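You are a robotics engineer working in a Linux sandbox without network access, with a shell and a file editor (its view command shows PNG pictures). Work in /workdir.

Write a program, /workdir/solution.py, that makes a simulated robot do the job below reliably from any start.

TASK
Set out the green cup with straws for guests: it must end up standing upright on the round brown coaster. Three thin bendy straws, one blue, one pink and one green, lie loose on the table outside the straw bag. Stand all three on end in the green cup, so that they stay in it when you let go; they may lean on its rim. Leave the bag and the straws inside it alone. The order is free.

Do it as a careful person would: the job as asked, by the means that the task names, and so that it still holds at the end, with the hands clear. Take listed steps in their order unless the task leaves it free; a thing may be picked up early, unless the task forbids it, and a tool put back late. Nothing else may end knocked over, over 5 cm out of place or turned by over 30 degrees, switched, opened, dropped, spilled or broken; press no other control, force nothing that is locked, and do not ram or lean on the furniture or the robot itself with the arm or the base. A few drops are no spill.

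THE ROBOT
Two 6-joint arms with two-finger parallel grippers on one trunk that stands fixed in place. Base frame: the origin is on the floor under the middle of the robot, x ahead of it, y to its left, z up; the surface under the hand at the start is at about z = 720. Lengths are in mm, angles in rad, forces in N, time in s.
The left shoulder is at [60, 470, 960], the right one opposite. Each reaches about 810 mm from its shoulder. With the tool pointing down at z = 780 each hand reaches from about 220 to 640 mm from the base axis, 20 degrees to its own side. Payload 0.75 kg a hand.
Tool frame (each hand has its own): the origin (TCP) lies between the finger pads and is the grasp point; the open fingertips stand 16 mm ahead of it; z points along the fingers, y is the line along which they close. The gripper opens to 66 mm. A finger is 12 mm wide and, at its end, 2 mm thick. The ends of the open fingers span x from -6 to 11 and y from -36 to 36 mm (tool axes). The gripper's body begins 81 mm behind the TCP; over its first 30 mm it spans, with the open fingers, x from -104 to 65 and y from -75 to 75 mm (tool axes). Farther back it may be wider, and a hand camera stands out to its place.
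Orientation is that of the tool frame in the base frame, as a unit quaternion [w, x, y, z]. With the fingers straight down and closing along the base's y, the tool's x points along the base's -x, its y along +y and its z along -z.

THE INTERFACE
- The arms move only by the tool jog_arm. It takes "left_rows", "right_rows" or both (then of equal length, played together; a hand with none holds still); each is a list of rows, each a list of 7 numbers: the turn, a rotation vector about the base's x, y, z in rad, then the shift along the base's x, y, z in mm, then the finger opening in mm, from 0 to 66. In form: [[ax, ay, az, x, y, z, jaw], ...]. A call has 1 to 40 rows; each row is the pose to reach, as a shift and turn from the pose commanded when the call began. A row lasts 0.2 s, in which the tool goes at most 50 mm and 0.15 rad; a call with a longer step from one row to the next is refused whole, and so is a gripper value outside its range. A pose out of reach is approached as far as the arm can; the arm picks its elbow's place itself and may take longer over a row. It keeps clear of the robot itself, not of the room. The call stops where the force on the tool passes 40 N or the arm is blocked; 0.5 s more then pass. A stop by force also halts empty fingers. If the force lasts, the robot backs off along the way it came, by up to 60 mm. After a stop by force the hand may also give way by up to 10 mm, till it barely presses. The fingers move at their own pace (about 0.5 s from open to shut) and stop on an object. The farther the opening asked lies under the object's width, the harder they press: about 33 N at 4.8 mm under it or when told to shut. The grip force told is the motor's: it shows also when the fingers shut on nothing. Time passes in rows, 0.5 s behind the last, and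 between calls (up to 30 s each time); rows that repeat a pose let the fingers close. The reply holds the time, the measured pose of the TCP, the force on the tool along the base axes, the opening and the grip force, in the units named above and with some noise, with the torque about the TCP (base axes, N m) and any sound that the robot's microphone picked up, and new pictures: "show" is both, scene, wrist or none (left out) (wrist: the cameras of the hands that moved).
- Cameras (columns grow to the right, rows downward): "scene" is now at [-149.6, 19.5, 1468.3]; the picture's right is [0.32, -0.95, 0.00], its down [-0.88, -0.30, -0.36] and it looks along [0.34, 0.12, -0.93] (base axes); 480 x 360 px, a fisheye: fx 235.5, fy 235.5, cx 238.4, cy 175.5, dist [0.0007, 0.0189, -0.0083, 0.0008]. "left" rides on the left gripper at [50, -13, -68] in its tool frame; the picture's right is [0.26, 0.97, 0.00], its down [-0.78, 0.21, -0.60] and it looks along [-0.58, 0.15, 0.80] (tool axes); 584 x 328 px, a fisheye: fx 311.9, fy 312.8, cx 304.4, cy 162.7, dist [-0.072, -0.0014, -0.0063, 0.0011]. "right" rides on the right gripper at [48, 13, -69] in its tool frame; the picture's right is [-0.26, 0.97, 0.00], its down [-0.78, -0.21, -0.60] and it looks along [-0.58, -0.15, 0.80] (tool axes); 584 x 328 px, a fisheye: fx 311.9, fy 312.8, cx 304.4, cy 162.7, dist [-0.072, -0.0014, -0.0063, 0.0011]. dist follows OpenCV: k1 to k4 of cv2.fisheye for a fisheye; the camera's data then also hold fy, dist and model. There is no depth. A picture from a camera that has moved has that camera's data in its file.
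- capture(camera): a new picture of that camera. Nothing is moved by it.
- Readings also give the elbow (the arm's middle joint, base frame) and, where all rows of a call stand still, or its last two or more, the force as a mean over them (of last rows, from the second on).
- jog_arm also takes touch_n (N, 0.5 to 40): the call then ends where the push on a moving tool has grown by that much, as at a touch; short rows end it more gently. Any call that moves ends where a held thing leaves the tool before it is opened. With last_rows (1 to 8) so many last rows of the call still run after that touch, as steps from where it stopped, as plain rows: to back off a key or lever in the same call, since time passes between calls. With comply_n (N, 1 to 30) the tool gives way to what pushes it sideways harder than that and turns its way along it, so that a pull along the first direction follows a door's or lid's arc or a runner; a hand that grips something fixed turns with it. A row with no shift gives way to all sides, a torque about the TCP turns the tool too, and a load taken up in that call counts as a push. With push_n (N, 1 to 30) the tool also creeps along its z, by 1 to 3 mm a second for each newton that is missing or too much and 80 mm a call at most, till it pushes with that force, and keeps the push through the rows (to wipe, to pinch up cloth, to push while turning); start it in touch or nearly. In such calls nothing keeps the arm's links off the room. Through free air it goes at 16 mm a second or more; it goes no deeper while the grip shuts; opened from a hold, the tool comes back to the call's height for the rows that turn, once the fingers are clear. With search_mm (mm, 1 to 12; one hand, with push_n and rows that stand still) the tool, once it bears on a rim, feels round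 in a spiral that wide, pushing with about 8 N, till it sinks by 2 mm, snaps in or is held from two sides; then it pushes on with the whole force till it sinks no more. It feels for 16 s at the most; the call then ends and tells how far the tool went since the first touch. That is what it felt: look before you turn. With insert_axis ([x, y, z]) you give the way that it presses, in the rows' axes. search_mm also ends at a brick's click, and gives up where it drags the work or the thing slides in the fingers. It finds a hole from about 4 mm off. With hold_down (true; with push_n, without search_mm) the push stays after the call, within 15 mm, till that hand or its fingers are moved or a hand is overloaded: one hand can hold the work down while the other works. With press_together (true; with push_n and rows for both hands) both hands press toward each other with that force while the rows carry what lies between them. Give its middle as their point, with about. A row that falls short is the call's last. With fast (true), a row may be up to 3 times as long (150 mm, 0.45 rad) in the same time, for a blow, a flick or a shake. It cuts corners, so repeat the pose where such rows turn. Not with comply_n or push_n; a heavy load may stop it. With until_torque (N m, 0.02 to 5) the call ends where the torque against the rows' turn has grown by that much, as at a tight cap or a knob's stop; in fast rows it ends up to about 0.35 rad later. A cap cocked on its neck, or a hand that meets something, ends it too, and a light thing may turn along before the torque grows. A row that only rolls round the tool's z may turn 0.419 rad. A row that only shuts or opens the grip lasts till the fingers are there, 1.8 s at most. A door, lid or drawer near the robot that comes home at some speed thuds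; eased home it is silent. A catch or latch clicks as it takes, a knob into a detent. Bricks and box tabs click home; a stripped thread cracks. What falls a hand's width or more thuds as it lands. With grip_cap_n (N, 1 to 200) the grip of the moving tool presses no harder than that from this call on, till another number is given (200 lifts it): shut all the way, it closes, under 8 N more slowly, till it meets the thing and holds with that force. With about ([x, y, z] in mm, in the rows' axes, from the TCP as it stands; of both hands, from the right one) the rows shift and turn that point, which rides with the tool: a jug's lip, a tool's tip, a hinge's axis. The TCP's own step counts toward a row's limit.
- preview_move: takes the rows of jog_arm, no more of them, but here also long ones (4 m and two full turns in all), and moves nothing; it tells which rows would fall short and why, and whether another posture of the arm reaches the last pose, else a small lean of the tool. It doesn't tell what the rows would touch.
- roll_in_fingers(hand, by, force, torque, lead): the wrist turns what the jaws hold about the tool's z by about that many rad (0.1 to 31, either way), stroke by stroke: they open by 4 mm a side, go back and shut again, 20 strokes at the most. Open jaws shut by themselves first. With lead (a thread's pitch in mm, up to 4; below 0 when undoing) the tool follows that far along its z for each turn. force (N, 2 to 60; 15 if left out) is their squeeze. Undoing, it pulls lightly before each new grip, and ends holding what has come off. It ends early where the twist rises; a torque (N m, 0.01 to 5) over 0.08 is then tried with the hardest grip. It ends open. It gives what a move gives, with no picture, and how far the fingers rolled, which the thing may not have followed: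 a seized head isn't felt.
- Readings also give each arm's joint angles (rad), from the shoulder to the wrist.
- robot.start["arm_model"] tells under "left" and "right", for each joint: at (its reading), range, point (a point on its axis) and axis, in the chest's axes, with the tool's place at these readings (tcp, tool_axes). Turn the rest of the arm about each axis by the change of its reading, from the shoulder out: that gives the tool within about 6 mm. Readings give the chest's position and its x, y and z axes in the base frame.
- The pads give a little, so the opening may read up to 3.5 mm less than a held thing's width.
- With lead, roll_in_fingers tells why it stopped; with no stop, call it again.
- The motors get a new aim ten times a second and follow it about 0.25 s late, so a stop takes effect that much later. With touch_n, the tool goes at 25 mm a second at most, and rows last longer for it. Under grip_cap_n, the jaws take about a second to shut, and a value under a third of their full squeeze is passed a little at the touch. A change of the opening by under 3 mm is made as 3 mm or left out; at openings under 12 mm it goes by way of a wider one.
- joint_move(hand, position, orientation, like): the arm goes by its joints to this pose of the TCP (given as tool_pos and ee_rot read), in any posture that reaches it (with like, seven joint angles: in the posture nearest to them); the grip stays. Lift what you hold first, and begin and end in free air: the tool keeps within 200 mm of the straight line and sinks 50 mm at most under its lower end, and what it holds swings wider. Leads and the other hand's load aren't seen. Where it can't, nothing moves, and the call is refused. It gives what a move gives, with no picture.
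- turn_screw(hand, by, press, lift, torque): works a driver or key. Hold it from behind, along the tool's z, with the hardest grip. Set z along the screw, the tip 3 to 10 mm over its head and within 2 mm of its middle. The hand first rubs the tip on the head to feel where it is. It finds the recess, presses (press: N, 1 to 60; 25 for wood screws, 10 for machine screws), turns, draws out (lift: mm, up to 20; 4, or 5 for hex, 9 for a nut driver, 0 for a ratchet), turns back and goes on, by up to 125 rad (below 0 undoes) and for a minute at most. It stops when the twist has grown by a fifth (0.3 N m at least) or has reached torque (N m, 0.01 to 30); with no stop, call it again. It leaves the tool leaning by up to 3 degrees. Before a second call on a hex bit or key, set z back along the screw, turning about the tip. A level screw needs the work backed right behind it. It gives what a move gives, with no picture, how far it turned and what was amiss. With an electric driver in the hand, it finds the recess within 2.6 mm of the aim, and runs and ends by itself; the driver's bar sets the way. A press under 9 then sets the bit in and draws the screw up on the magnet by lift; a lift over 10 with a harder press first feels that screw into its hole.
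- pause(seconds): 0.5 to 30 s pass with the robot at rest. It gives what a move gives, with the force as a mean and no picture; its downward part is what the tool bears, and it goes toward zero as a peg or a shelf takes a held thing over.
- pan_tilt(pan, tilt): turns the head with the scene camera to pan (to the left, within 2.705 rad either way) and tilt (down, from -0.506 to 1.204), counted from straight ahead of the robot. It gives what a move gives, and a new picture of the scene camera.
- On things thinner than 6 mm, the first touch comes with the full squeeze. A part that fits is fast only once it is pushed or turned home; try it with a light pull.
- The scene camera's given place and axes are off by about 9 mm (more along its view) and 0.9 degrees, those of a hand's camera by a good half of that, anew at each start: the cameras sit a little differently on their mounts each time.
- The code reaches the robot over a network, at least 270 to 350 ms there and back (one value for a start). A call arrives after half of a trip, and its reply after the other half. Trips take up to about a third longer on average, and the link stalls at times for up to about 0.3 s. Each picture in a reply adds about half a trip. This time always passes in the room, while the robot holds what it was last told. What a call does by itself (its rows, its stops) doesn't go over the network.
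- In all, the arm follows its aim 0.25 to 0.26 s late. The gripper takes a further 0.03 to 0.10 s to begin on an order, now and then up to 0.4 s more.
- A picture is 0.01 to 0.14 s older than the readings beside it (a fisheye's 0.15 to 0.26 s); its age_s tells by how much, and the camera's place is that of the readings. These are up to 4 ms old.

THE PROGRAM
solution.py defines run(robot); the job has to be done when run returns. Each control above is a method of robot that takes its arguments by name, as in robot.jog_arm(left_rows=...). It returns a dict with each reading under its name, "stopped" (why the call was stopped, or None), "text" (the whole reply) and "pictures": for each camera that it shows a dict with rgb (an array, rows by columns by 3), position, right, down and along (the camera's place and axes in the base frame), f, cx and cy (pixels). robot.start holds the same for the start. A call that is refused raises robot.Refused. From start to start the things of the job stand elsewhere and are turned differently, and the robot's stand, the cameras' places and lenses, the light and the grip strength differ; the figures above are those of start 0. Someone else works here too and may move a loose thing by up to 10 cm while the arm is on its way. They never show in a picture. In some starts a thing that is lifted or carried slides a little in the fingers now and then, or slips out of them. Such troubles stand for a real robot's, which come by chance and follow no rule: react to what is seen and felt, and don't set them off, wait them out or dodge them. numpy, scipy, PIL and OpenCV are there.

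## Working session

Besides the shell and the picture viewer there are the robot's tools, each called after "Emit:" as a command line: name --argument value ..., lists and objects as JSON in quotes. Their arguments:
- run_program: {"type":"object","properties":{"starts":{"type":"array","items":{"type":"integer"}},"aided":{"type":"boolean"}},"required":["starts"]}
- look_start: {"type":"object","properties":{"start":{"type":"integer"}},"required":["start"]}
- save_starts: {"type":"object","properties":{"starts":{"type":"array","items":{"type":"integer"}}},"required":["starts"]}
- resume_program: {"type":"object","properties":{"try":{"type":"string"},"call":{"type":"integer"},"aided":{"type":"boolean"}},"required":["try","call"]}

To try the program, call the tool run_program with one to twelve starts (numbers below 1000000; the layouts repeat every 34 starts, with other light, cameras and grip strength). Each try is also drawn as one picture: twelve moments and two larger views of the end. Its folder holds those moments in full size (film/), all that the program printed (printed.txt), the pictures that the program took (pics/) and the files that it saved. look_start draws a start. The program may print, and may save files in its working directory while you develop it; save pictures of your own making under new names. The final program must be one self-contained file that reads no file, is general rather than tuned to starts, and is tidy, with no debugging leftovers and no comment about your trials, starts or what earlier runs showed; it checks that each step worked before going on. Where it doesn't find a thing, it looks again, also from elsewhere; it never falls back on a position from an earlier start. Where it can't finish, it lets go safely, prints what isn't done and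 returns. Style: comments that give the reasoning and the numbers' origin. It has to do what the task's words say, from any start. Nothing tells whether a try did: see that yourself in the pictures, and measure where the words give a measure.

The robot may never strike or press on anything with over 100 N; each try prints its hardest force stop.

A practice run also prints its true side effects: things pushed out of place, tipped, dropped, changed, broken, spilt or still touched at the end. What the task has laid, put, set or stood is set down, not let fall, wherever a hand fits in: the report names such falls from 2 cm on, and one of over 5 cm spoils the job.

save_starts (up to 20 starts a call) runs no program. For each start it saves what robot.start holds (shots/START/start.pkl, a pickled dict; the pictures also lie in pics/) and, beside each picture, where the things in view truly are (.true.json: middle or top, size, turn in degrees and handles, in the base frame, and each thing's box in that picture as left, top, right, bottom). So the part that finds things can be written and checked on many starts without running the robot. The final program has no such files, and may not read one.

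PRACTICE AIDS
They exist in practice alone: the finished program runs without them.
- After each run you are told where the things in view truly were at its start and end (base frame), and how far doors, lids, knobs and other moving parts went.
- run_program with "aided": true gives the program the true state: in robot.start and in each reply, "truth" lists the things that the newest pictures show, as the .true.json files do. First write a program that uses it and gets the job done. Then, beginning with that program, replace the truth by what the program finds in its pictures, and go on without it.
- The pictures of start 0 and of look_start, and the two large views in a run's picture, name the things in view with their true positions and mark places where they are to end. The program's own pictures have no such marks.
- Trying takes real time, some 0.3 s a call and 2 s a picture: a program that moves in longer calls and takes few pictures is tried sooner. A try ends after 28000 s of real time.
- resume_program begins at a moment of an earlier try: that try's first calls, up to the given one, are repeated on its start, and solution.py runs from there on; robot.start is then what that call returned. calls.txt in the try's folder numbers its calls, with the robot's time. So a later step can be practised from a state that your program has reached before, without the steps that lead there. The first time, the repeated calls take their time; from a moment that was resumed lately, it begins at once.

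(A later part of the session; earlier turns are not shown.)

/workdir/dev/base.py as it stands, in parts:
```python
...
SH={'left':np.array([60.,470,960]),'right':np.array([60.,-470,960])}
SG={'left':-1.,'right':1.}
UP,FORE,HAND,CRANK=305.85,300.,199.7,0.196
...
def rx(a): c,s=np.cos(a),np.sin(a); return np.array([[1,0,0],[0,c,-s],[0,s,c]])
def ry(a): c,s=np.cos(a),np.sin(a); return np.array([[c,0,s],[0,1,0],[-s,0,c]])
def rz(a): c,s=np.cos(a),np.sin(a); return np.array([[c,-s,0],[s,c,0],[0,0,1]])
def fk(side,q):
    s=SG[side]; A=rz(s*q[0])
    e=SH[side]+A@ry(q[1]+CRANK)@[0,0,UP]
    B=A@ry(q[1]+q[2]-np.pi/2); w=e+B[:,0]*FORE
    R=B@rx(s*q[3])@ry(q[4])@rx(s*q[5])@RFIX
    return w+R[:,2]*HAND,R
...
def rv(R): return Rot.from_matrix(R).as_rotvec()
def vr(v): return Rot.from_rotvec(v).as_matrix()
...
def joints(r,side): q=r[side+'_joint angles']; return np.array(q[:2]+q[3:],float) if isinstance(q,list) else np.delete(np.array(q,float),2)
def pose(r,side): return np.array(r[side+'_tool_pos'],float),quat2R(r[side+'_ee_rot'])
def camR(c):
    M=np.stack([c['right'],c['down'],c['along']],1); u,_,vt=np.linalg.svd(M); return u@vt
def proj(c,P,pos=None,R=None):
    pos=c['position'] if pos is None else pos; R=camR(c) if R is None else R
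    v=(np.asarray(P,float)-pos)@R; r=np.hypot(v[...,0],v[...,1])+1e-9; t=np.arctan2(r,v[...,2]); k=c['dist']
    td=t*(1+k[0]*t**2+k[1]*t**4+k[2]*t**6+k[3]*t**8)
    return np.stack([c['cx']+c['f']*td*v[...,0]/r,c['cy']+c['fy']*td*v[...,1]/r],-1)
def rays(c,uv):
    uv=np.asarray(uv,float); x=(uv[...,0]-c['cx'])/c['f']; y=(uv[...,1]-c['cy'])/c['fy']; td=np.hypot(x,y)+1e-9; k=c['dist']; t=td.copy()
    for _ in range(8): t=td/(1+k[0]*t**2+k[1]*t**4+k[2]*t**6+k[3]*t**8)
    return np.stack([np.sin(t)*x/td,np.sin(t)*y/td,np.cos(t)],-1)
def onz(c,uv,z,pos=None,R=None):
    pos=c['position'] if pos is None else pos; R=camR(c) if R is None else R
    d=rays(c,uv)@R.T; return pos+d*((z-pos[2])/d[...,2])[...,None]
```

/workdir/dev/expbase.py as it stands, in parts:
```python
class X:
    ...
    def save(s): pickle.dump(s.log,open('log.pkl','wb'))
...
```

Emit:
run_program --starts '[0]' --aided true

```text
start 0: the program ran to its end; ended at 81 s after 43 calls; force stops 0; side effects: none; picture: runs/003_start0/film.png
truly, at the start (base frame, mm): green straw cup middle [542.0, 290.0, 772.0], turned 172.0 degrees; coaster middle [505.0, 38.0, 723.0], turned -45.0 degrees; short bendy straw middle [315.0, 69.0, 723.0], turned -62.0 degrees; green cup top [542.0, 298.0, 724.0], turned 172.0 degrees; short bendy straw middle [465.0, -227.0, 723.0], turned 124.0 degrees; short bendy straw middle [540.0, -153.0, 723.0], turned -45.0 degrees; far loop of the green cup middle [505.0, 268.0, 793.0], turned to 0.0 degrees (shut 0.0, open 160.0); straw bag middle [440.0, 485.0, 731.0]
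truly, at the end (base frame, mm): green straw cup middle [542.0, 290.0, 772.0], turned 172.0 degrees; coaster middle [505.0, 38.0, 723.0], turned -45.0 degrees; short bendy straw middle [315.0, 69.0, 723.0], turned -62.0 degrees; green cup top [542.0, 298.0, 724.0], turned 172.0 degrees; short bendy straw middle [465.0, -227.0, 723.0], turned 124.0 degrees; short bendy straw middle [540.0, -153.0, 723.0], turned -45.0 degrees; far loop of the green cup middle [505.0, 268.0, 793.0], turned to 0.0 degrees (shut 0.0, open 160.0); straw bag middle [440.0, 485.0, 731.0]
truly, parts that move: far loop of the green cup turns from 0 (shut) to 160 (open) degrees: 0 at the start, 0 to 0 on the way, 0 at the end
een cup', 'top': [542.0, 298.0, 724.0], 'size': [57.0, 57.0], 'yaw': 172.0}, {'name': 'short bendy straw', 'centre': [465.0, -227.0, 723.0], 'size': [197.0, 6.0, 6.0], 'yaw': 124.0, 'tilt': 0, 'foot_top_z': [721.0, 726.0]}, {'name': 'short bendy straw', 'centre': [540.0, -153.0, 723.0], 'size': [197.0, 6.0, 6.0], 'yaw': -45.0, 'tilt': 0, 'foot_top_z': [721.0, 726.0]}, {'name': 'straw bag', 'centre': [440.0, 485.0, 731.0], 'corners': [[511.0, 648.0, 725.0], [263.0, 421.0, 726.0], [366.0, 319.0, 726.0], [614.0, 546.0, 724.0]], 'top_z': 746.0}, {'name': 'far loop of the green cup', 'centre': [505.0, 268.0, 793.0], 'moves': 'turns', 'axis': [-0.62, 0.79, 0.0], 'pivot': [505.0, 269.0, 808.0], 'now': 0.0, 'shut_open': [0.0, 160.0]}], 'pictures': {}}
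L0 left t 15.9 err [-5.2  3.8  0.6] [ 0.2 -0.5  0. ] F [-9.6, 9.9, -1.4] w 66.1 
L1 left t 18.1 err [ 3.5  0.3 -0.2] [ 0.2 -0.8 -0. ] F [-12.2, 15.7, -3.0] w 66.1 
L2 left t 20.8 err [-2.1 -0.6 -1.2] [0.2 1.2 0.3] F [-11.8, 16.9, -1.5] w 66.1 
L3 left t 23.8 err [ 0.6 -2.3  4.2] [-0.7  0.4 -0.3] F [1.7, -3.0, 6.4] w 66.1 
L4 left t 26.7 err [ -0.7  -1.4 -10.4] [ 0.8  1.4 -0.1] F [7.2, -10.0, 2.0] w 66.1 
L5 left t 33.2 err [-0.2  0.3 -4.3] [ 3.   2.7 -0.2] F [14.7, -11.0, -1.9] w 66.1 
L6 left t 35.6 err [-1.1  0.4  0. ] [-1.1  1.5  0.3] F [8.4, -4.1, -5.5] w 66.1 
L7 left t 37.3 err [ 0.   0.2 11.2] [-0.7 -1.3 -0. ] F [-17.9, 6.4, -1.5] w 66.1 
L8 left t 40.5 err [2.7 2.1 0.1] [-0.2  0.4  0.5] F [-12.5, 18.3, 0.4] w 66.1 
L9 left t 43.4 err [ -1.9  -1.1 -14.2] [ 1.2  0.9 -0.3] F [11.4, -13.7, -3.2] w 66.1 
L10 left t 46.4 err [-0.2 -0.7  2.2] [ 2.2 -0.5 -0.6] F [-0.8, -1.2, -9.1] w 66.1 
park left t 49.2 err [ 5.6 -1.9 11.2] [-1.6 -1.   0.9] F [13.5, -3.1, 3.4] w 66.1 
R0 right t 52.5 err [-1.  -2.7 -0.6] [-0.2 -0.3  0.1] F [-10.9, -12.3, -4.9] w 66.1 
R1 right t 55.2 err [-2.6 -0.8 -1.2] [-0.4  0.8  0.3] F [-11.7, -11.0, 0.1] w 66.1 
R2 right t 58.2 err [ 2.2 -0.3 -0.3] [ 0.6  1.  -0.3] F [-10.9, -10.9, -1.3] w 66.1 
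R3 right t 63.4 err [0.9 0.6 0.3] [-1.5  0.6  0.7] F [-13.0, -15.0, -1.8] w 66.1 
R4 right t 66.4 err [-2.3  0.9  0.1] [ 0.1  0.5 -0.6] F [-18.4, -14.7, -0.3] w 66.1 
R5 right t 69.3 err [  2.2  -1.3 -10.2] [-0.6  1.3  0.3] F [12.2, 10.7, -2.8] w 66.1 
look right t 72.0 err [-1.9  0.8  9.6] [ 1.2  0.3 -0.3] F [-12.0, -5.6, 0.2] w 66.1 
look left t 75.0 err [-1.3  4.   1.1] [ 0.5 -0.5  0. ] F [-11.7, 12.4, -1.4] w 29.9 
look left t 80.1 err [-1.2 -2.  -0.7] [-0.   1.3 -0. ] F [-12.9, 12.2, -1.6] w 0.0
```

```bash
cd /workdir/runs/003_start0 && ls . pics | head -60 | tr '\n' ' '; echo; grep -v truth printed.txt | cut -c1-330 | head -75; head -8 calls.txt | cut -c1-200
```

```text
.: calls.txt film film.png log.pkl pics printed.txt solution.py  pics: 000_left.json 000_left.png 000_right.json 000_right.png 000_scene.json 000_scene.png 001_scene.json 001_scene.png 003_scene.json 003_scene.png 004_scene.json 004_scene.png 020_left.json 020_left.png 022_left.json 022_left.png 023_left.json 023_left.png 024_left.json 024_left.png 026_left.json 026_left.png 027_left.json 027_left.png 029_left.json 029_left.png 030_left.json 030_left.png 031_left.json 031_left.png 033_left.json 033_left.png 034_left.json 034_left.png 037_right.json 037_right.png 039_right.json 039_right.png 040_right.json 040_right.png 042_right.json 042_right.png 044_right.json 044_right.png 045_right.json 045_right.png 050_right.json 050_right.png 051_scene.json 051_scene.png 
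park right t 4.8 err [3.2 3.3 3.9] [ 0.3  0.3 -0.1] F [12.1, 2.5, 2.1] w 66.1 
park left t 7.5 err [ 1.4 -0.3  1.4] [-0.3  0.5  0.1] F [13.8, -2.3, 4.6] w 66.1 
t: 7.5
left_tool_pos: [331.4, 429.7, 1021.4]
left_ee_rot: [-0.004, -0.001, 1.0, -0.003]
left_contact_force: [13.8, -2.3, 4.6]
left_mean force: [12.57, -2.65, 4.86]
left_moment: [0.14, 0.32, 0.01]
left_width: 66.1
left_grasp_force: 0.1
left_joint angles: [0.143, -0.264, 0.0, 1.981, 0.005, 1.433, 0.143]
left_elbow: [40.0, 472.9, 1264.9]
right_tool_pos: [331.3, -428.5, 1023.7]
right_ee_rot: [-0.003, 0.002, 1.0, 0.004]
right_contact_force: [11.8, 3.6, 4.7]
right_mean force: [11.89, 2.51, 5.21]
right_moment: [-0.14, 0.39, -0.01]
right_width: 66.1
right_grasp_force: 0.1
right_joint angles: [0.145, -0.267, 0.0, 1.977, 0.01, 1.438, 0.145]
right_elbow: [39.2, -473.1, 1265.0]
left joints allow a turn about the tool's z of: [3.142, -2.793]
chest position: [0.1, 0.0, 960.0]
chest axes: [[1.0, 0.0, 0.0], [0.0, 1.0, 0.0], [0.0, 0.0, 1.0]]
head pan, tilt: [0.002, 1.0]
taken
PREV 0 200 left hand would fall short: row 3 (row 3: the arm would meet the robot's body; short by 59.0 mm and 0.0 rad; no clear posture reaches the last pose from here; it does with the tool turned by [0.0, 0.524, 0.0] rad about the base axes)
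PREV 0 220 left hand would fall short: row 3 (row 3: the arm would meet the robot's body; short by 26.0 mm and 0.0 rad; no clear posture reaches the last pose from here; it does with the tool turned by [-0.367, 0.367, -0.017] rad about the base axes)
PREV 0 240 left hand would fall short: row 3 (row 3: the arm would meet the robot's body; short by 21.0 mm and 0.0 rad; no clear posture reaches the last pose from here; it does with the tool turned by [-0.192, 0.192, 0.0] rad about the base axes)
PREV 0 260 every row is in reach
PREV 0 280 every row is in reach
PREV -90 200 left hand would fall short: row 2, 3 (row 2: the arm would meet the robot's body; short by 47.0 mm and 0.0 rad; no clear posture reaches the last pose from here)
PREV -90 220 left hand would fall short: row 2, 3 (row 2: the arm would meet the robot's body; short by 31.0 mm and 0.0 rad; no clear posture reaches the last pose from here; it does with the tool turned by [0.0, 0.524, -0.017] rad about the base axes)
PREV -90 240 left hand would fall short: row 3 (row 3: the arm would meet the robot's body; short by 21.0 mm and 0.0 rad; no clear posture reaches the last pose from here; it does with the tool turned by [0.0, 0.262, 0.0] rad about the base axes)
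PREV -90 260 every row is in reach
PREV -90 280 every row is in reach
PREV 90 200 left hand would fall short: row 2, 3 (row 2: the arm would meet the robot's body; short by 47.0 mm and 0.0 rad; no clear posture reaches the last pose from here)
PREV 90 220 left hand would fall short: row 2, 3 (row 2: the arm would meet the robot's body; short by 31.0 mm and 0.0 rad; no clear posture reaches the last pose from here; it does with the tool turned by [0.0, 0.524, 0.017] rad about the base axes)
PREV 90 240 left hand would fall short: row 3 (row 3: the arm would meet the robot's body; short by 22.0 mm and 0.0 rad; no clear posture reaches the last pose from here; it does with the tool turned by [0.0, 0.262, 0.0] rad about the base axes)
PREV 90 260 every row is in reach
PREV 90 280 every row is in reach
L0 left t 15.9 err [-5.2  3.8  0.6] [ 0.2 -0.5  0. ] F [-9.6, 9.9, -1.4] w 66.1 
L1 left t 18.1 err [ 3.5  0.3 -0.2] [ 0.2 -0.8 -0. ] F [-12.2, 15.7, -3.0] w 66.1 
L2 left t 20.8 err [-2.1 -0.6 -1.2] [0.2 1.2 0.3] F [-11.8, 16.9, -1.5] w 66.1 
L3 left t 23.8 err [ 0.6 -2.3  4.2] [-0.7  0.4 -0.3] F [1.7, -3.0, 6.4] w 66.1 
L4 left t 26.7 err [ -0.7  -1.4 -10.4] [ 0.8  1.4 -0.1] F [7.2, -10.0, 2.0] w 66.1 
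L5 left t 33.2 err [-0.2  0.3 -4.3] [ 3.   2.7 -0.2] F [14.7, -11.0, -1.9] w 66.1 
L6 left t 35.6 err [-1.1  0.4  0. ] [-1.1  1.5  0.3] F [8.4, -4.1, -5.5] w 66.1 
L7 left t 37.3 err [ 0.   0.2 11.2] [-0.7 -1.3 -0. ] F [-17.9, 6.4, -1.5] w 66.1 
L8 left t 40.5 err [2.7 2.1 0.1] [-0.2  0.4  0.5] F [-12.5, 18.3, 0.4] w 66.1 
L9 left t 43.4 err [ -1.9  -1.1 -14.2] [ 1.2  0.9 -0.3] F [11.4, -13.7, -3.2] w 66.1 
L10 left t 46.4 err [-0.2 -0.7  2.2] [ 2.2 -0.5 -0.6] F [-0.8, -1.2, -9.1] w 66.1 
park left t 49.2 err [ 5.6 -1.9 11.2] [-1.6 -1.   0.9] F [13.5, -3.1, 3.4] w 66.1 
R0 right t 52.5 err [-1.  -2.7 -0.6] [-0.2 -0.3  0.1] F [-10.9, -12.3, -4.9] w 66.1 
R1 right t 55.2 err [-2.6 -0.8 -1.2] [-0.4  0.8  0.3] F [-11.7, -11.0, 0.1] w 66.1 
R2 right t 58.2 err [ 2.2 -0.3 -0.3] [ 0.6  1.  -0.3] F [-10.9, -10.9, -1.3] w 66.1 
R3 right t 63.4 err [0.9 0.6 0.3] [-1.5  0.6  0.7] F [-13.0, -15.0, -1.8] w 66.1 
R4 right t 66.4 err [-2.3  0.9  0.1] [ 0.1  0.5 -0.6] F [-18.4, -14.7, -0.3] w 66.1 
R5 right t 69.3 err [  2.2  -1.3 -10.2] [-0.6  1.3  0.3] F [12.2, 10.7, -2.8] w 66.1 
look right t 72.0 err [-1.9  0.8  9.6] [ 1.2  0.3 -0.3] F [-12.0, -5.6, 0.2] w 66.1 
look left t 75.0 err [-1.3  4.   1.1] [ 0.5 -0.5  0. ] F [-11.7, 12.4, -1.4] w 29.9 
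look left t 80.1 err [-1.2 -2.  -0.7] [-0.   1.3 -0. ] F [-12.9, 12.2, -1.6] w 0.0 
1 1.4 s pan_tilt
2 4.8 s jog_arm
3 7.5 s jog_arm
4 8.0 s capture
5 8.5 s preview_move
6 8.8 s preview_move
7 9.1 s preview_move
8 9.4 s preview_move
```

```bash
cd /workdir/dev && cat > view.py <<'E'
import pickle,numpy as np,cv2,sys
from PIL import Image
def grid(ims,name,cols=3,labels=None,scale=1.):
    H=max(i.shape[0] for i in ims);W=max(i.shape[1] for i in ims); o=[]
    for k,im in enumerate(ims):
        b=np.zeros((H,W,3),np.uint8); b[:im.shape[0],:im.shape[1]]=im
        if scale!=1: b=cv2.resize(b,None,fx=scale,fy=scale,interpolation=cv2.INTER_CUBIC if scale>1 else cv2.INTER_AREA)
        if labels: cv2.putText(b,str(labels[k]),(5,16),0,0.55,(255,255,0),2)
        o.append(b)
    while len(o)%cols: o.append(np.zeros_like(o[0]))
    Image.fromarray(np.vstack([np.hstack(o[i:i+cols]) for i in range(0,len(o),cols)])).save(name)
def pics(run,sel=None):
    L=pickle.load(open(f'/workdir/runs/{run}/log.pkl','rb')); out=[]
    for tag,r in L:
        for cam,c in r.get('pictures',{}).items():
            if sel is None or tag in sel: out.append((tag,cam,c,r))
    return out
E
python3 -c "
from view import *
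P=pics('003_start0',['L1','L3','L6','L7','L8','grip','grip2','look'])
grid([p[2]['rgb'] for p in P],'../m0.png',3,[p[0]+p[1] for p in P])
"
```

```text
(no output)
```

View /workdir/m0.png

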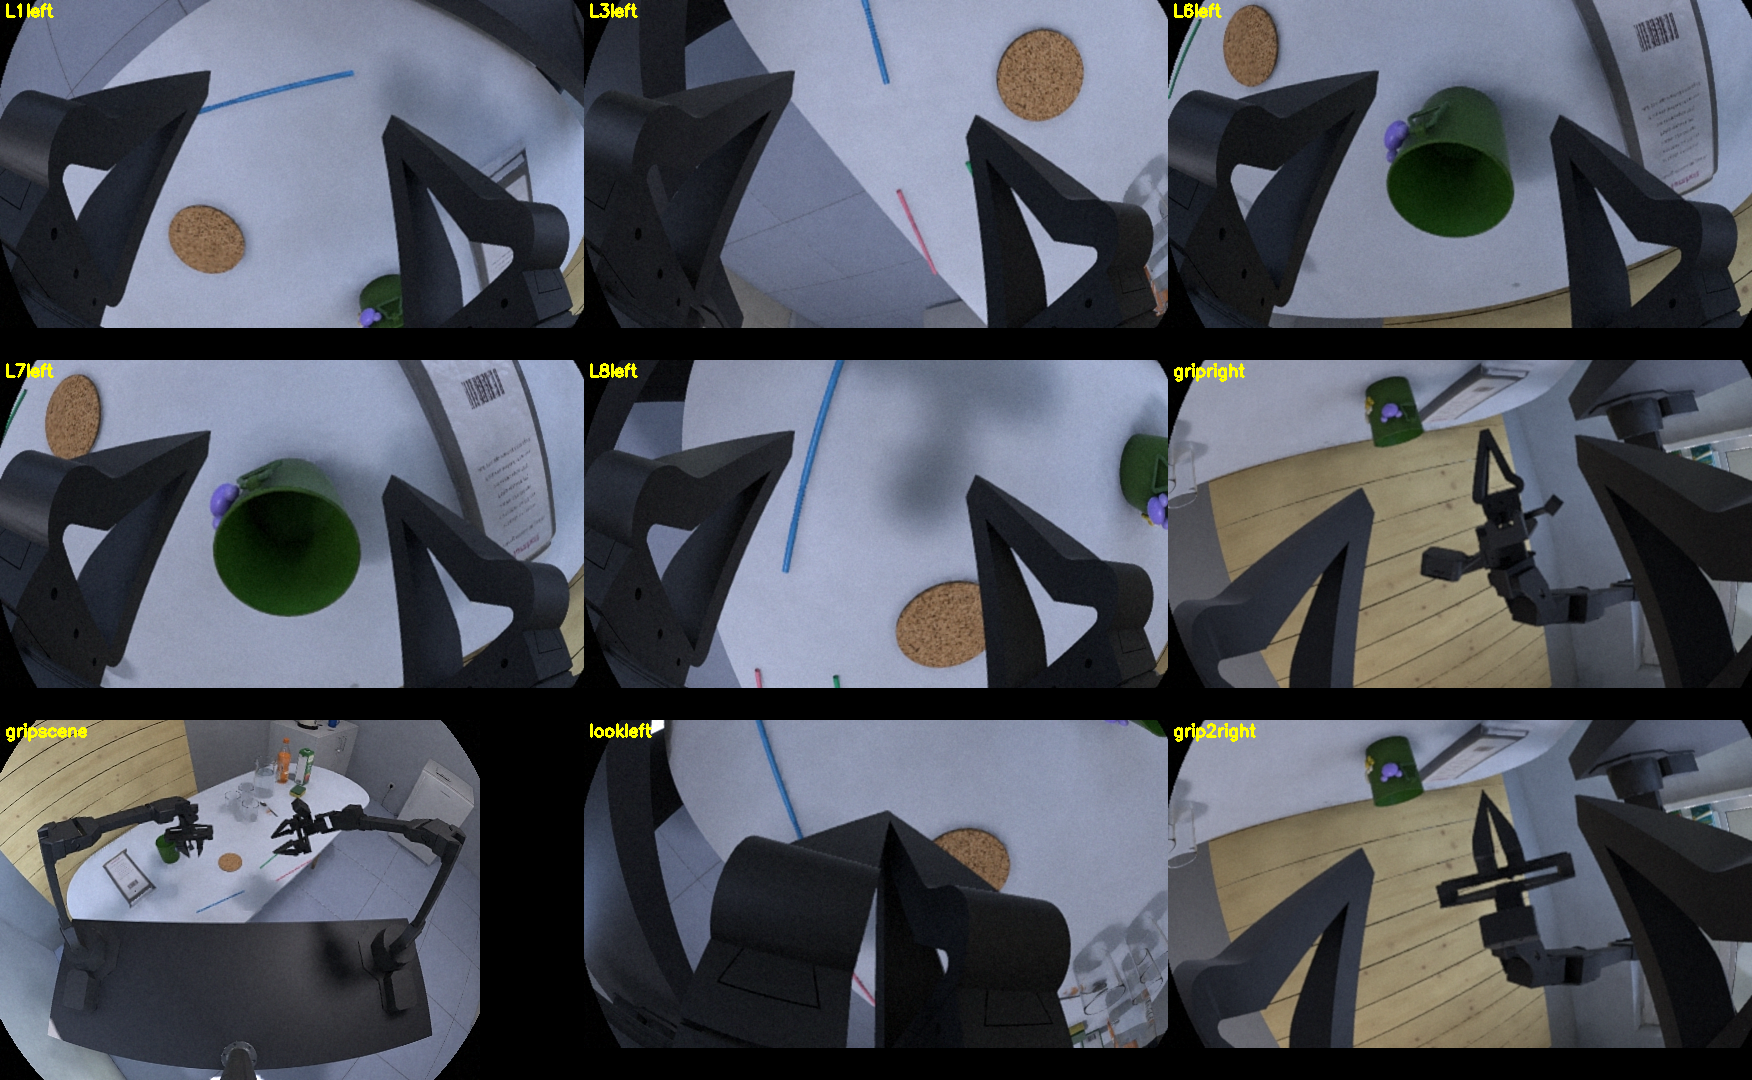

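```bash
cd /workdir/dev && cat > col.py <<'E'
from base import *
import json
def feats(rgb):
    im=cv2.GaussianBlur(rgb.astype(np.float32),(0,0),0.8)
    L=np.log(im+8)
    br=im.mean(2); m=br>np.percentile(br,60)
    a=L[...,0]-L[...,1]; b=L[...,2]-L[...,1]
    H,xe,ye=np.histogram2d(a[m],b[m],bins=60,range=[[-.3,.3],[-.3,.3]])
    H=cv2.GaussianBlur(H,(0,0),1.5); i,j=np.unravel_index(H.argmax(),H.shape)
    a-=xe[i]+.005; b-=ye[j]+.005
    u=(a-b)/np.sqrt(2); v=-(a+b)/np.sqrt(6)   # red-blue, green
    return np.degrees(np.arctan2(v,u))%360,np.hypot(u,v),br,(xe[i],ye[j])
if __name__=='__main__':
    from view import grid
    ims=[]
    for s,cam in [(0,'scene'),(1,'scene'),(6,'scene'),(3,'right'),(6,'right'),(4,'right'),(4,'left'),(8,'right'),(5,'right')]:
        d=pickle.load(open(f'../shots/{s}/start.pkl','rb')); rgb=d['pictures'][cam]['rgb']
        h,sa,br,w=feats(rgb)
        n,lab,st,_=cv2.connectedComponentsWithStats((sa>0.13).astype(np.uint8))
        print(s,cam,np.round(w,2),end=': ')
        for k in np.argsort(-st[:,4])[1:9]:
            m=(lab==k); m&=sa>=np.median(sa[m])
            if st[k,4]>25: print(f'[{st[k,0]},{st[k,1]} n{st[k,4]} h{np.median(h[m]):.0f} s{np.median(sa[m]):.2f} b{np.median(br[m]):.0f}]',end='')
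        print()
        hsv=np.stack([h/2,np.clip(sa*700,0,255),np.clip(br*1.2+60,0,255)],-1).astype(np.uint8)
        ims.append(cv2.cvtColor(hsv,cv2.COLOR_HSV2RGB))
    grid(ims,'../m0.png',3,scale=0.8)
E
python3 col.py
```

```text
0 scene [-0.04  0.1 ]: [84,0 n5740 h17 s0.32 b132][40,0 n1377 h18 s0.28 b164][217,50 n531 h65 s0.62 b36][244,0 n480 h14 s0.37 b113][354,2 n426 h3 s0.63 b99][274,85 n369 h5 s0.48 b106][87,133 n176 h186 s0.18 b106][240,126 n133 h177 s0.22 b100]
1 scene [-0.06  0.1 ]: [92,0 n38884 h15 s0.37 b115][361,188 n523 h2 s0.67 b94][0,158 n494 h332 s0.46 b84][93,240 n438 h184 s0.19 b110][185,217 n408 h64 s0.55 b39][228,245 n288 h5 s0.46 b100][440,156 n273 h14 s0.14 b125][391,196 n178 h85 s0.35 b57]
6 scene [-0.01  0.05]: [19,0 n8985 h14 s0.37 b114][60,54 n548 h15 s0.32 b130][134,77 n515 h58 s0.61 b34][186,97 n366 h5 s0.49 b90][321,71 n232 h29 s0.35 b66][325,24 n185 h3 s0.61 b85][389,0 n184 h11 s0.14 b125][325,40 n140 h3 s0.52 b64]
3 right [-0.06  0.1 ]: [547,222 n2009 h15 s0.38 b82][376,27 n826 h319 s0.33 b105][250,106 n654 h125 s0.44 b79][424,157 n491 h5 s0.47 b78][251,0 n428 h171 s0.50 b86][264,322 n125 h21 s0.55 b63][333,284 n67 h358 s0.31 b85]
6 right [-0.04  0.1 ]: [300,277 n5710 h14 s0.38 b117][347,85 n4364 h6 s0.49 b106][463,95 n2934 h11 s0.17 b84][56,199 n805 h21 s0.42 b105][556,227 n730 h15 s0.34 b149][140,0 n539 h124 s0.41 b72][442,0 n457 h173 s0.41 b128][86,288 n452 h355 s0.57 b103]
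4 right [-0.01  0.1 ]: [314,268 n8191 h15 s0.39 b86][497,41 n2660 h6 s0.49 b89][104,264 n1493 h5 s0.71 b67][160,30 n1144 h126 s0.56 b61][525,178 n1002 h55 s0.46 b33][178,293 n403 h10 s0.15 b22][152,120 n251 h2 s0.48 b93][21,299 n79 h13 s0.15 b59]
4 left [-0.05  0.11]: [14,187 n24341 h15 s0.38 b114][132,31 n3503 h6 s0.49 b110][394,136 n1396 h15 s0.16 b88][482,39 n323 h15 s0.20 b160][19,20 n105 h126 s0.40 b78][479,227 n77 h16 s0.14 b63][0,310 n51 h25 s0.15 b1][6,18 n42 h12 s0.15 b0]
8 right [-0.05  0.09]: [346,228 n9813 h14 s0.40 b98][497,8 n3644 h60 s0.74 b27][404,39 n3068 h7 s0.50 b76][98,255 n1770 h4 s0.76 b88][506,213 n1086 h16 s0.36 b125][170,263 n861 h13 s0.17 b24][278,0 n247 h126 s0.58 b83][175,90 n231 h3 s0.48 b105]
5 right [-0.03  0.08]: [439,30 n3738 h59 s0.79 b26][445,268 n2583 h15 s0.35 b130][371,172 n1945 h6 s0.49 b110][232,30 n706 h318 s0.30 b143][227,131 n482 h124 s0.38 b114][225,312 n384 h21 s0.47 b100][348,0 n297 h171 s0.49 b103][560,47 n110 h6 s0.15 b55]
```

View /workdir/m0.png

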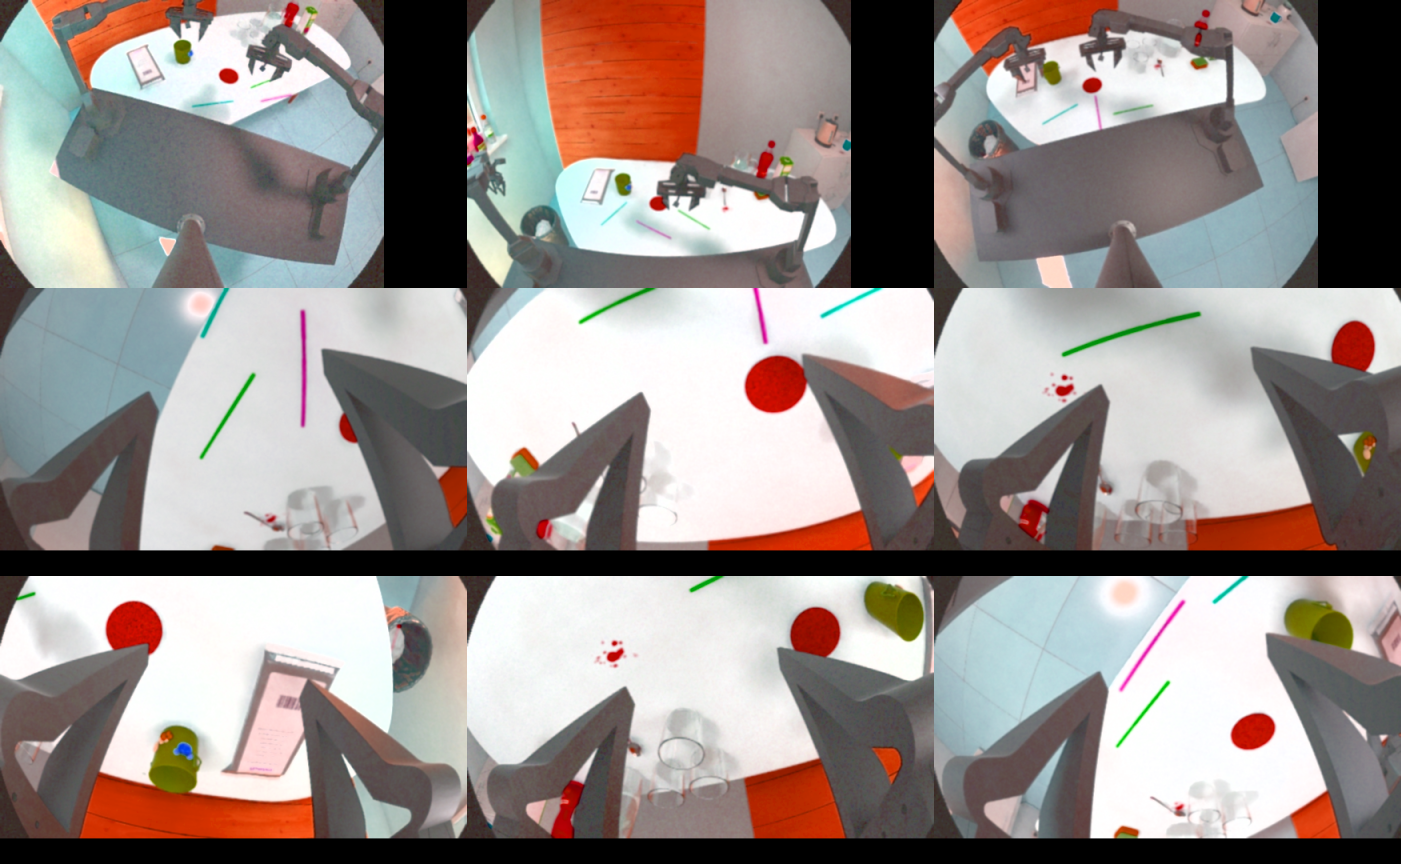

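```bash
cd /workdir/dev && cat > cal.py <<'E'
from base import *
from col import feats
from view import pics
from scipy.optimize import least_squares
import json,sys
def hd(h,c): return np.abs((h-c+180)%360-180)
def truth(start):
    th={}
    for c in ['scene','left','right']:
        for t in json.load(open(f'/workdir/shots/{start%34}/pics/000_{c}.true.json'))['things']:
            th[(t['name'],tuple(t.get('centre',t.get('top'))))]=t
    T={'straws':[]}
    for (n,c),t in th.items():
        if n=='coaster': T['coaster']=np.array(c)
        if n=='green straw cup':
            a=np.radians(t['yaw']); T['cup']=np.array(c[:2])+rz(a)[:2,:2]@[1.0,-7.9]; T['cupyaw']=t['yaw']
        if n=='short bendy straw':
            a=np.radians(t['yaw']); T['straws'].append((np.array(c),np.array([np.cos(a),np.sin(a),0])))
    return T
def cyl(pos,d,c,z0,z1):
    t0=(z0-pos[2])/d[:,2]; t1=(z1-pos[2])/d[:,2]; o=pos[:2]-c[:2]
    t=np.clip(-(d[:,:2]@o)/((d[:,:2]**2).sum(1)+1e-9),np.minimum(t0,t1),np.maximum(t0,t1))
    return np.linalg.norm(o+d[:,:2]*t[:,None],axis=1),t
def obs(c,T):
    rgb=c['rgb'].astype(np.float32); h,s,br,w=feats(c['rgb'])
    H,W=h.shape; O={}
    clean=(s<0.13)&(br>0.45*np.percentile(br,80))
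    near=cv2.dilate(clean.astype(np.uint8),np.ones((5,5)))>0
    dark=cv2.dilate(((s<0.2)&(br<0.35*np.percentile(br,80))).astype(np.uint8),np.ones((9,9)))>0
    dark[:4]=dark[-4:]=True; dark[:,:4]=dark[:,-4:]=True
    for name,hc,hw,sm,z in [('coaster',5,12,.25,723),('cup',60,22,.22,770)]:
        m=((hd(h,hc)<hw)&(s>sm)).astype(np.uint8)
        n,lab,st,ce=cv2.connectedComponentsWithStats(m)
        best=None
        for k in range(1,n):
            if st[k,4]>150 and np.linalg.norm(onz(c,ce[k],z)[:2]-T[name][:2])<70 and (best is None or st[k,4]>st[best,4]): best=k
        if best:
            cs,_=cv2.findContours((lab==best).astype(np.uint8),cv2.RETR_EXTERNAL,cv2.CHAIN_APPROX_NONE)
            p=max(cs,key=len)[:,0]; ok=near[p[:,1],p[:,0]]&~dark[p[:,1],p[:,0]]
            if ok.sum()>30: O[name]=rays(c,p[ok][::2])
    for name,hc in [('blue',172),('pink',318),('green',125)]:
        m=((hd(h,hc)<18)&(s>(0.2 if name!='blue' else .25))).astype(np.uint8)
        n,lab,st,ce=cv2.connectedComponentsWithStats(m); pts=[]
        for k in range(1,n):
            if st[k,4]<60: continue
            P=onz(c,ce[k],723)
            dd=[np.linalg.norm(P-(a+np.clip((P-a)@u,-98,98)*u)) for a,u in T['straws']]
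            if min(dd)<45:
                yy,xx=np.nonzero(lab==k); Q=onz(c,np.c_[xx,yy],723); a,u=T['straws'][int(np.argmin(dd))]
                t=(Q-a)@u; o=np.argsort(t); ch=np.array_split(o,max(2,int(np.ptp(t)/10)))
                mid=np.array([[xx[i].mean(),yy[i].mean()] for i in ch if not dark[yy[i],xx[i]].any()]).reshape(-1,2)
                ends=[]
                for sg,i in ((-1,o[:3]),(1,o[-3:])):
                    if not dark[yy[i],xx[i]].any() and sg*t[i].mean()>50: ends.append((sg,rays(c,[xx[i].mean(),yy[i].mean()])))
                O.setdefault('straws',[]).append((a,u,rays(c,mid),ends))
    return O
def resid(pos,R,O,T,rc=40.):
    out=[]
    if 'coaster' in O:
        r,t=cyl(pos,O['coaster']@R.T,T['coaster'],720,726); out.append((r-50)/t*312*.4)
    if 'cup' in O:
        r,t=cyl(pos,O['cup']@R.T,T['cup'],720,823); out.append((r-rc)/t*312*.3)
    for a,u,mid,ends in O.get('straws',[]):
        d=mid@R.T; t=(723-pos[2])/d[:,2]; P=pos+d*t[:,None]; out.append(np.cross(u,P-a)[:,2]/t*312)
        for sg,e in ends:
            d=R@e; t=(723-pos[2])/d[2]; out.append([((pos+d*t-a)@u-sg*98.8)/t*312*1.5])
    return np.concatenate(out) if out else np.zeros(0)
if __name__=='__main__':
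    run=sys.argv[1]; T=truth(int(run.split('start')[1]))
    for tag,cam,c,r in pics(run):
        O=obs(c,T); R0=camR(c)
        n=('coaster' in O)+('cup' in O)+len(O.get('straws',[]))
        if n<2: print(tag,cam,'few');continue
        f=lambda x:np.r_[resid(c['position']+x[:3],vr(x[3:6])@R0,O,T,40+x[6]),x[:3]/30,x[3:6]/.1,x[6]/3]
        s=least_squares(f,np.zeros(7),loss='soft_l1',f_scale=.5,x_scale=[1,1,1,.003,.003,.003,1]); x=s.x
        sd=np.sqrt(np.diag(np.linalg.inv(s.jac.T@s.jac)))
        msg=f'{tag} {cam} n{n} rms{np.sqrt(np.mean(s.fun**2)):.2f} dcam {np.round(x[:3],1)} rot {np.round(np.degrees(x[3:6]),1)} sd {sd[:3].max():.1f} rc {40+x[6]:.1f}'
        if cam!='scene' and cam+'_tool_pos' in r:
            p,R=pose(r,cam); pt=c['position']+x[:3]+vr(x[3:6])@(p-c['position'])
            msg+=f' dTCP {np.round(pt-p,1)} rot_tool {np.round(np.degrees(R.T@x[3:6]),1)} q {np.round(joints(r,cam),1)}'
        print(msg)
E
python3 cal.py 003_start0
```

```text
pan scene n2 rms0.58 dcam [-23.1   4.8  -2.4] rot [-0.3  0.  -0.3] sd 30.1 rc 37.4
park scene n2 rms0.64 dcam [-17.9   6.1  -4.9] rot [-0.6  0.1 -0.2] sd 30.9 rc 35.7
scene scene n2 rms0.64 dcam [-20.4  11.5 -10.5] rot [-0.7 -0.3 -0.5] sd 36.7 rc 34.4
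L0 left n3 rms0.29 dcam [-0.6  2.7 15.2] rot [-1.7  0.5  0.8] sd 7.0 rc 41.7 dTCP [-1.4  1.3 14.4] rot_tool [ 1.7  0.5 -0.8] q [ 0.8  0.2  1.7 -0.   1.2  0.8]
L1 left n2 rms0.32 dcam [-19.3  16.5  -3.6] rot [-3.6 -4.1  0.1] sd 8.5 rc 40.0 dTCP [-13.6  11.3  -2.4] rot_tool [ 3.5 -4.1  1.1] q [0.9 0.5 1.3 0.3 1.6 0.8]
L2 left n5 rms0.77 dcam [-15.1   1.   -1.8] rot [-2.1 -2.9  0.5] sd 4.5 rc 40.4 dTCP [-11.5  -1.1   1.4] rot_tool [-0.3 -3.6 -0.5] q [1.  0.6 1.1 0.  1.5 0.3]
L3 left n4 rms0.69 dcam [-14.   -2.1   5.8] rot [-1.4 -2.4  0.9] sd 3.4 rc 40.0 dTCP [-10.4  -3.5   7.6] rot_tool [-2.4 -1.4 -0.8] q [ 1.   0.6  1.2  0.   1.3 -0.6]
L4 left n5 rms0.36 dcam [-10.2  -7.8  14.9] rot [-0.2 -1.7  0.7] sd 3.0 rc 40.0 dTCP [-7.6 -8.4 14.2] rot_tool [-1.3  1.1 -0.8] q [ 0.8  0.6  1.2  0.   1.3 -1.6]
L5 left n2 rms0.38 dcam [ 3.5 19.1 16.4] rot [-4.   0.6 -0.6] sd 6.7 rc 40.5 dTCP [ 3.2 13.8 13.4] rot_tool [3.2 2.4 0.8] q [ 0.7  0.4  1.6 -0.   1.2  1.2]
L6 left n3 rms0.60 dcam [-13.4   7.1   6.3] rot [-2.  -3.9  0.3] sd 4.6 rc 43.9 dTCP [-8.8  4.9  9.3] rot_tool [ 2.1 -3.8 -0.2] q [0.4 0.3 1.6 0.  1.2 0.4]
L7 left n3 rms0.45 dcam [14.1 23.4 -9.1] rot [-6.1 -0.8 -2.3] sd 5.8 rc 37.8 dTCP [15.6 13.6 -9.5] rot_tool [ 5.4 -0.8  3.6] q [0.4 0.6 1.3 0.1 1.5 0.3]
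L8 left n4 rms0.44 dcam [-10.2   1.8  -2.6] rot [-3.5 -2.9  1.2] sd 2.0 rc 40.0 dTCP [-5.8 -2.7 -0.4] rot_tool [-0.2 -4.5 -1.3] q [ 0.9  0.8  1.1 -0.   1.6 -0.1]
L9 left n3 rms0.80 dcam [-18.1   4.5  13.4] rot [-0.9 -1.9  2. ] sd 4.1 rc 40.0 dTCP [-15.3   6.2  16.3] rot_tool [-1.6 -2.  -1.4] q [ 0.8  0.3  1.8 -0.1  0.5  0.1]
L10 left n3 rms0.32 dcam [-5.6  1.4 12.3] rot [-1.7 -0.5  0.7] sd 7.2 rc 41.9 dTCP [-5.2  0.  12.2] rot_tool [ 1.7 -0.5 -0.8] q [ 0.8  0.2  1.7 -0.   1.3  0.8]
R0 right n3 rms0.46 dcam [ 6.8  6.6 -4.8] rot [-1.4 -1.7 -2.6] sd 3.5 rc 40.0 dTCP [ 8.2  2.8 -3.1] rot_tool [ 1.4 -1.7  2.6] q [ 0.8  0.3  1.6 -0.   1.3  0.8]
R1 right n4 rms0.92 dcam [ -0.9   1.2 -10.4] rot [ 0.3 -2.9 -2.5] sd 3.6 rc 40.0 dTCP [ 3.6 -0.4 -8.2] rot_tool [ 1.8 -2.2  2.5] q [ 0.8  0.5  1.5  0.   1.2 -0. ]
R2 right n3 rms0.72 dcam [ -7.8  -0.6 -15.6] rot [ 1.6 -2.8 -2.8] sd 4.2 rc 40.0 dTCP [ -2.1   1.  -14. ] rot_tool [ 3.  -1.1  2.7] q [ 0.8  0.6  1.3  0.   1.3 -0.9]
R3 right n3 rms0.45 dcam [ -1.   -1.8 -10.7] rot [-0.2 -3.8 -3. ] sd 2.5 rc 40.0 dTCP [ 1.6 -4.  -8.2] rot_tool [-1.6 -3.3  3.1] q [ 0.8  0.6  1.2 -0.   1.3  1.3]
R4 right n3 rms0.23 dcam [ 5.1 11.5 -7. ] rot [-3.8 -1.1 -2.6] sd 8.1 rc 40.0 dTCP [ 6.3  5.  -6.1] rot_tool [3.1 0.2 3.6] q [0.7 0.8 1.1 0.1 1.5 0.3]
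R5 right n4 rms0.90 dcam [-0.3  2.3 -8.2] rot [ 1.9 -1.3 -1.1] sd 1.7 rc 40.0 dTCP [ 1.3  2.4 -5.3] rot_tool [ 0.1 -2.3  1.2] q [ 0.7  0.2  2.   0.1  0.5 -0.1]
grip right few
grip scene n2 rms0.59 dcam [-35.6  11.6  -8.4] rot [-1.6 -0.9  0.5] sd 38.1 rc 40.2
look left n3 rms0.15 dcam [-13.6   2.4  12.1] rot [-1.6 -2.3  1.1] sd 10.6 rc 40.0 dTCP [-9.8  0.8 14. ] rot_tool [-2.3 -1.6 -1.1] q [ 0.8  0.5  1.4  0.   1.2 -0.8]
grip2 right few
```

```bash
cd /workdir/dev && cat > cal2.py <<'E'
from cal import *
np.set_printoptions(linewidth=200,suppress=True)
def frames(side,q):
    s=SG[side]; A=rz(s*q[0]); e=SH[side]+A@ry(q[1]+CRANK)@[0,0,UP]
    B=A@ry(q[1]+q[2]-np.pi/2); w=e+B[:,0]*FORE; C=B@rx(s*q[3]); D=C@ry(q[4])
    return [SH[side],SH[side],e,w,w,w],[s*A[:,2],A[:,1],A[:,1],s*B[:,0],C[:,1],s*D[:,0]],e,w,D[:,0]
def tau(side,q):
    P,Ax,e,w,z=frames(side,q); ms=[((SH[side]+e)/2,0.8,1),((e+w)/2,0.75,2),(w+z*80,0.8,5)]
    return np.array([sum(Ax[j]@np.cross(c-P[j],[0,0,-9.81*m]) for c,m,l in ms if l>=j) for j in range(6)])/1000
if __name__=='__main__':
  run=sys.argv[1]; T=truth(int(run.split('start')[1]))
  for side in ('left','right'):
    D=[]
    for tag,cam,c,r in pics(run):
        if cam==side and cam+'_tool_pos' in r:
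            O=obs(c,T)
            if O: q=joints(r,cam); D.append((tag,c,O,q,fk(side,q),tau(side,q)))
    def campose(x,d,k):
        tag,c,O,q,(p0,R0),ta=d
        p,R=fk(side,q+x[:6]+x[12:18]*ta+x[19+6*k:25+6*k])
        return p+R@(R0.T@(c['position']-p0)+x[6:9]),R@vr(x[9:12])@R0.T@camR(c)
    for sig in (1e-5,.005):
        pr=np.r_[[.03]*6,[3]*3,[.006]*3,[.005,.005,.005,.02,.02,.02],3,[sig]*(6*len(D))]
        def f(x): return np.concatenate([resid(*campose(x,d,k),d[2],T,40+x[18]) for k,d in enumerate(D)]+[x/pr*.5])
        s=least_squares(f,np.zeros(len(pr)),loss='soft_l1',f_scale=.5,x_scale=pr,max_nfev=25); x=s.x
        print(side,sig,'dq',np.degrees(x[:6]).round(1),'mount',x[6:9].round(1),np.degrees(x[9:12]).round(1),'k',np.degrees(x[12:18]).round(2),'rc',(40+x[18]).round(1))
        print('  rms',[round(float(np.sqrt(np.mean(resid(*campose(x,d,k),d[2],T,40+x[18])**2))),1) for k,d in enumerate(D)])
        if sig>1e-4:
            for k,d in enumerate(D):
                p,R=fk(side,d[3]+x[:6]+x[12:18]*d[5]+x[19+6*k:25+6*k])
                print('  ',d[0],np.degrees(x[19+6*k:25+6*k]).round(1),'tau',d[5].round(1),'dTCP',(p-d[4][0]).round(1),np.degrees(rv(R@d[4][1].T)).round(1))
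E
time python3 cal2.py 003_start0
```

```text
left 1e-05 dq [-0.5 -3.   3.2  1.5 -2.4 -0.4] mount [ -1.7   1.  -11.2] [-0.1  0.2 -0.1] k [-0.    0.16 -0.18  0.44  0.93  0.  ] rc 42.8
  rms [0.6, 0.7, 0.7, 0.8, 0.9, 0.6, 0.8, 0.9, 0.8, 0.8, 0.6, 0.6]
left 0.005 dq [ 1.1 -4.3  2.7 -0.2 -2.2  1.8] mount [0.9 3.4 2.8] [ 0.1  0.1 -0.1] k [ 0.    0.16  0.03  0.49  9.6  -0.  ] rc 42.4
  rms [0.4, 0.4, 0.6, 0.6, 0.5, 0.5, 0.6, 0.5, 0.4, 0.6, 0.4, 0.1]
   L0 [ 0.1 -0.  -0.2  0.1  0.1  0.1] tau [ 0.   5.3  3.3  0.   0.  -0. ] dTCP [-9.9 -1.8 10.5] [-2.  -2.2  0.6]
   L1 [ 0.4  0.   0.3 -1.   0.1 -0.5] tau [ 0.   6.9  3.2 -0.2 -0.1  0. ] dTCP [-7.8 -2.3  6.6] [-1.3 -3.2  0.2]
   L2 [ 0.1  0.4 -0.1 -0.2 -0.4 -0. ] tau [ 0.   7.5  3.4 -0.  -0.  -0. ] dTCP [-8.8 -4.5  9.5] [-1.9 -1.9  0.5]
   L3 [ 0.3  0.1 -0.  -0.3  0.   0.5] tau [ 0.   7.6  3.4 -0.   0.   0. ] dTCP [-10.9  -3.8  12.6] [-1.7 -1.7  0.8]
   L4 [ 0.3  0.  -0.8 -0.3  1.5  0.6] tau [ 0.   7.5  3.3 -0.  -0.  -0. ] dTCP [-10.6  -4.3  16.5] [-1.  -1.6  0.8]
   L5 [-0.8  0.   0.1  0.2 -0.1 -0.8] tau [ 0.   6.4  3.1  0.  -0.  -0. ] dTCP [-4.  -0.2 10.5] [-1.9 -2.5  0.6]
   L6 [-1.9 -0.   0.   1.5 -0.5 -3.1] tau [ 0.   6.2  3.1 -0.  -0.  -0. ] dTCP [-1.7  2.9 11.2] [-2.3 -2.6  0. ]
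   L7 [-2.6  0.3  0.   2.  -0.1 -5.2] tau [ 0.   7.3  3.2 -0.1 -0.1 -0. ] dTCP [3.9 4.9 8.4] [-3.3 -2.9 -0.9]
   L8 [-0.3 -0.1  1.2  0.8 -0.6  0.1] tau [ 0.   7.9  3.1  0.  -0.2 -0. ] dTCP [-6.2 -6.9  4.4] [-3.1 -2.4  0.9]
   L9 [ 0.2 -1.3 -0.  -2.6  0.   3.1] tau [0.  6.2 3.2 0.  0.3 0. ] dTCP [-13.2   5.5  21.6] [-0.9 -0.9  1.5]
   L10 [ 0.2 -0.  -0.2 -0.   0.2  0.1] tau [ 0.   5.5  3.3  0.  -0.   0. ] dTCP [-9.7 -1.9 10.4] [-2.  -2.2  0.5]
   look [-0.1 -0.9  0.2  0.1  0.9  0.1] tau [ 0.   6.8  3.2 -0.  -0.   0. ] dTCP [-10.6  -0.6  17.8] [-1.5 -1.9  0.8]
right 1e-05 dq [ 0.9 -2.4  1.9 -2.2 -1.7  4.2] mount [-3.4 -1.1 13.8] [-0.3 -0.7  0. ] k [ 0.    0.1  -0.02 -2.93  1.82 -0.  ] rc 40.0
  rms [0.9, 0.8, 0.8, 0.5, 0.5, 0.9]
right 0.005 dq [ 0.8 -0.2  1.8 -2.3 -2.8  4.1] mount [-2.8  0.1  6.2] [-0.3 -0.6  0.1] k [ 0.   -0.13  0.17 -0.1  -0.39 -0.  ] rc 40.0
  rms [0.6, 0.9, 0.7, 0.4, 0.5, 0.9]
   R0 [ 0.1  0.  -0.3 -0.3  0.4 -0. ] tau [ 0.   6.   3.3  0.  -0.   0. ] dTCP [-0.2 -2.  -3.4] [-0.6 -2.6 -2.3]
   R1 [-0.2 -0.  -0.  -0.1 -0.1 -0.1] tau [ 0.   6.8  3.2 -0.  -0.   0. ] dTCP [ 0.7 -2.4 -2.5] [-0.4 -2.7 -2.5]
   R2 [ 0.2 -0.1  0.3  0.  -0.3  0.5] tau [ 0.   7.5  3.3 -0.  -0.  -0. ] dTCP [-1.4  0.3 -2.9] [-0.2 -2.7 -3. ]
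   R3 [-0.1 -0.2  0.2  0.   0.1  0.2] tau [ 0.   7.5  3.3  0.  -0.   0. ] dTCP [-0.2 -1.9 -1.4] [-0.3 -2.7 -2.9]
   R4 [ 0.   0.2 -0.   0.1  0.  -0. ] tau [ 0.   8.   3.1 -0.1 -0.2 -0. ] dTCP [-0.2 -0.8 -3.8] [-1.7 -2.9 -2.6]
   R5 [-0.   0.1 -0.2  0.1 -0.1 -0.3] tau [ 0.   5.6  3.1 -0.   0.3 -0. ] dTCP [-4.1 -0.3 -1.4] [ 1.1 -1.1 -1.5]
real	0m16.211s
user	0m22.521s
sys	0m0.239s
```

```bash
cd /workdir/dev && grep -o '{"name": "water jug"[^}]*}' ../shots/21/pics/*.true.json | head -1; grep -o '{"name": "\(washing\|spray\)[^}]*}' ../shots/28/pics/*.true.json | head -2; python3 - <<'E'
from base import *
from col import feats
from view import grid
from cal import hd
ims=[];lab=[]
for s in [0,1,8,17,19,20,29,30]:
    d=pickle.load(open(f'../shots/{s}/start.pkl','rb')); c=d['pictures']['scene']
    X,Y=np.meshgrid(np.arange(1100,100,-4.),np.arange(900,-900,-4.),indexing='ij')
    uv=proj(c,np.stack([X,Y,0*X+720],-1)).astype(np.float32)
    im=cv2.remap(c['rgb'],uv[...,0],uv[...,1],cv2.INTER_LINEAR)
    for x in range(200,1100,200): im[int((1100-x)/4),::4]=(255,0,0)
    for y in range(-800,900,200): im[::4,int((900-y)/4)]=(255,0,0) if y else (255,255,0)
    ims.append(im);lab.append(s)
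grid(ims,'../m0.png',4,lab)
ims=[]
for s in [0,1,4,6]:
    d=pickle.load(open(f'../shots/{s}/start.pkl','rb'))
    for side,cs in (('left',[(190,90),(395,140)]),('right',[(200,150),(420,100)])):
        for cx,cy in cs:
            im=d['pictures'][side]['rgb'][cy-45:cy+45,cx-45:cx+45]
            ims.append((255*(im/255.)**.6).astype(np.uint8))
grid(ims,'../m1.png',8,scale=2.5)
E
```

```text
../shots/21/pics/000_left.true.json:{"name": "water jug", "centre": [731.0, -600.0, 825.0], "size": [175.0, 119.0, 210.0], "yaw": -110.0, "tilt": 0, "foot_top_z": [720.0, 930.0], "handles": [[703.0, -675.0, 854.0]]}
../shots/28/pics/000_left.true.json:{"name": "washing-up liquid", "centre": [450.0, 1177.0, 1092.0], "size": [78.0, 50.0, 225.0], "yaw": 0.0, "tilt": 0, "foot_top_z": [980.0, 1205.0], "box": [580, 276, 605, 322]}
../shots/28/pics/000_left.true.json:{"name": "spray bottle", "centre": [310.0, 1177.0, 1115.0], "size": [111.0, 58.0, 270.0], "yaw": 0.0, "tilt": 0, "foot_top_z": [980.0, 1250.0]}
```

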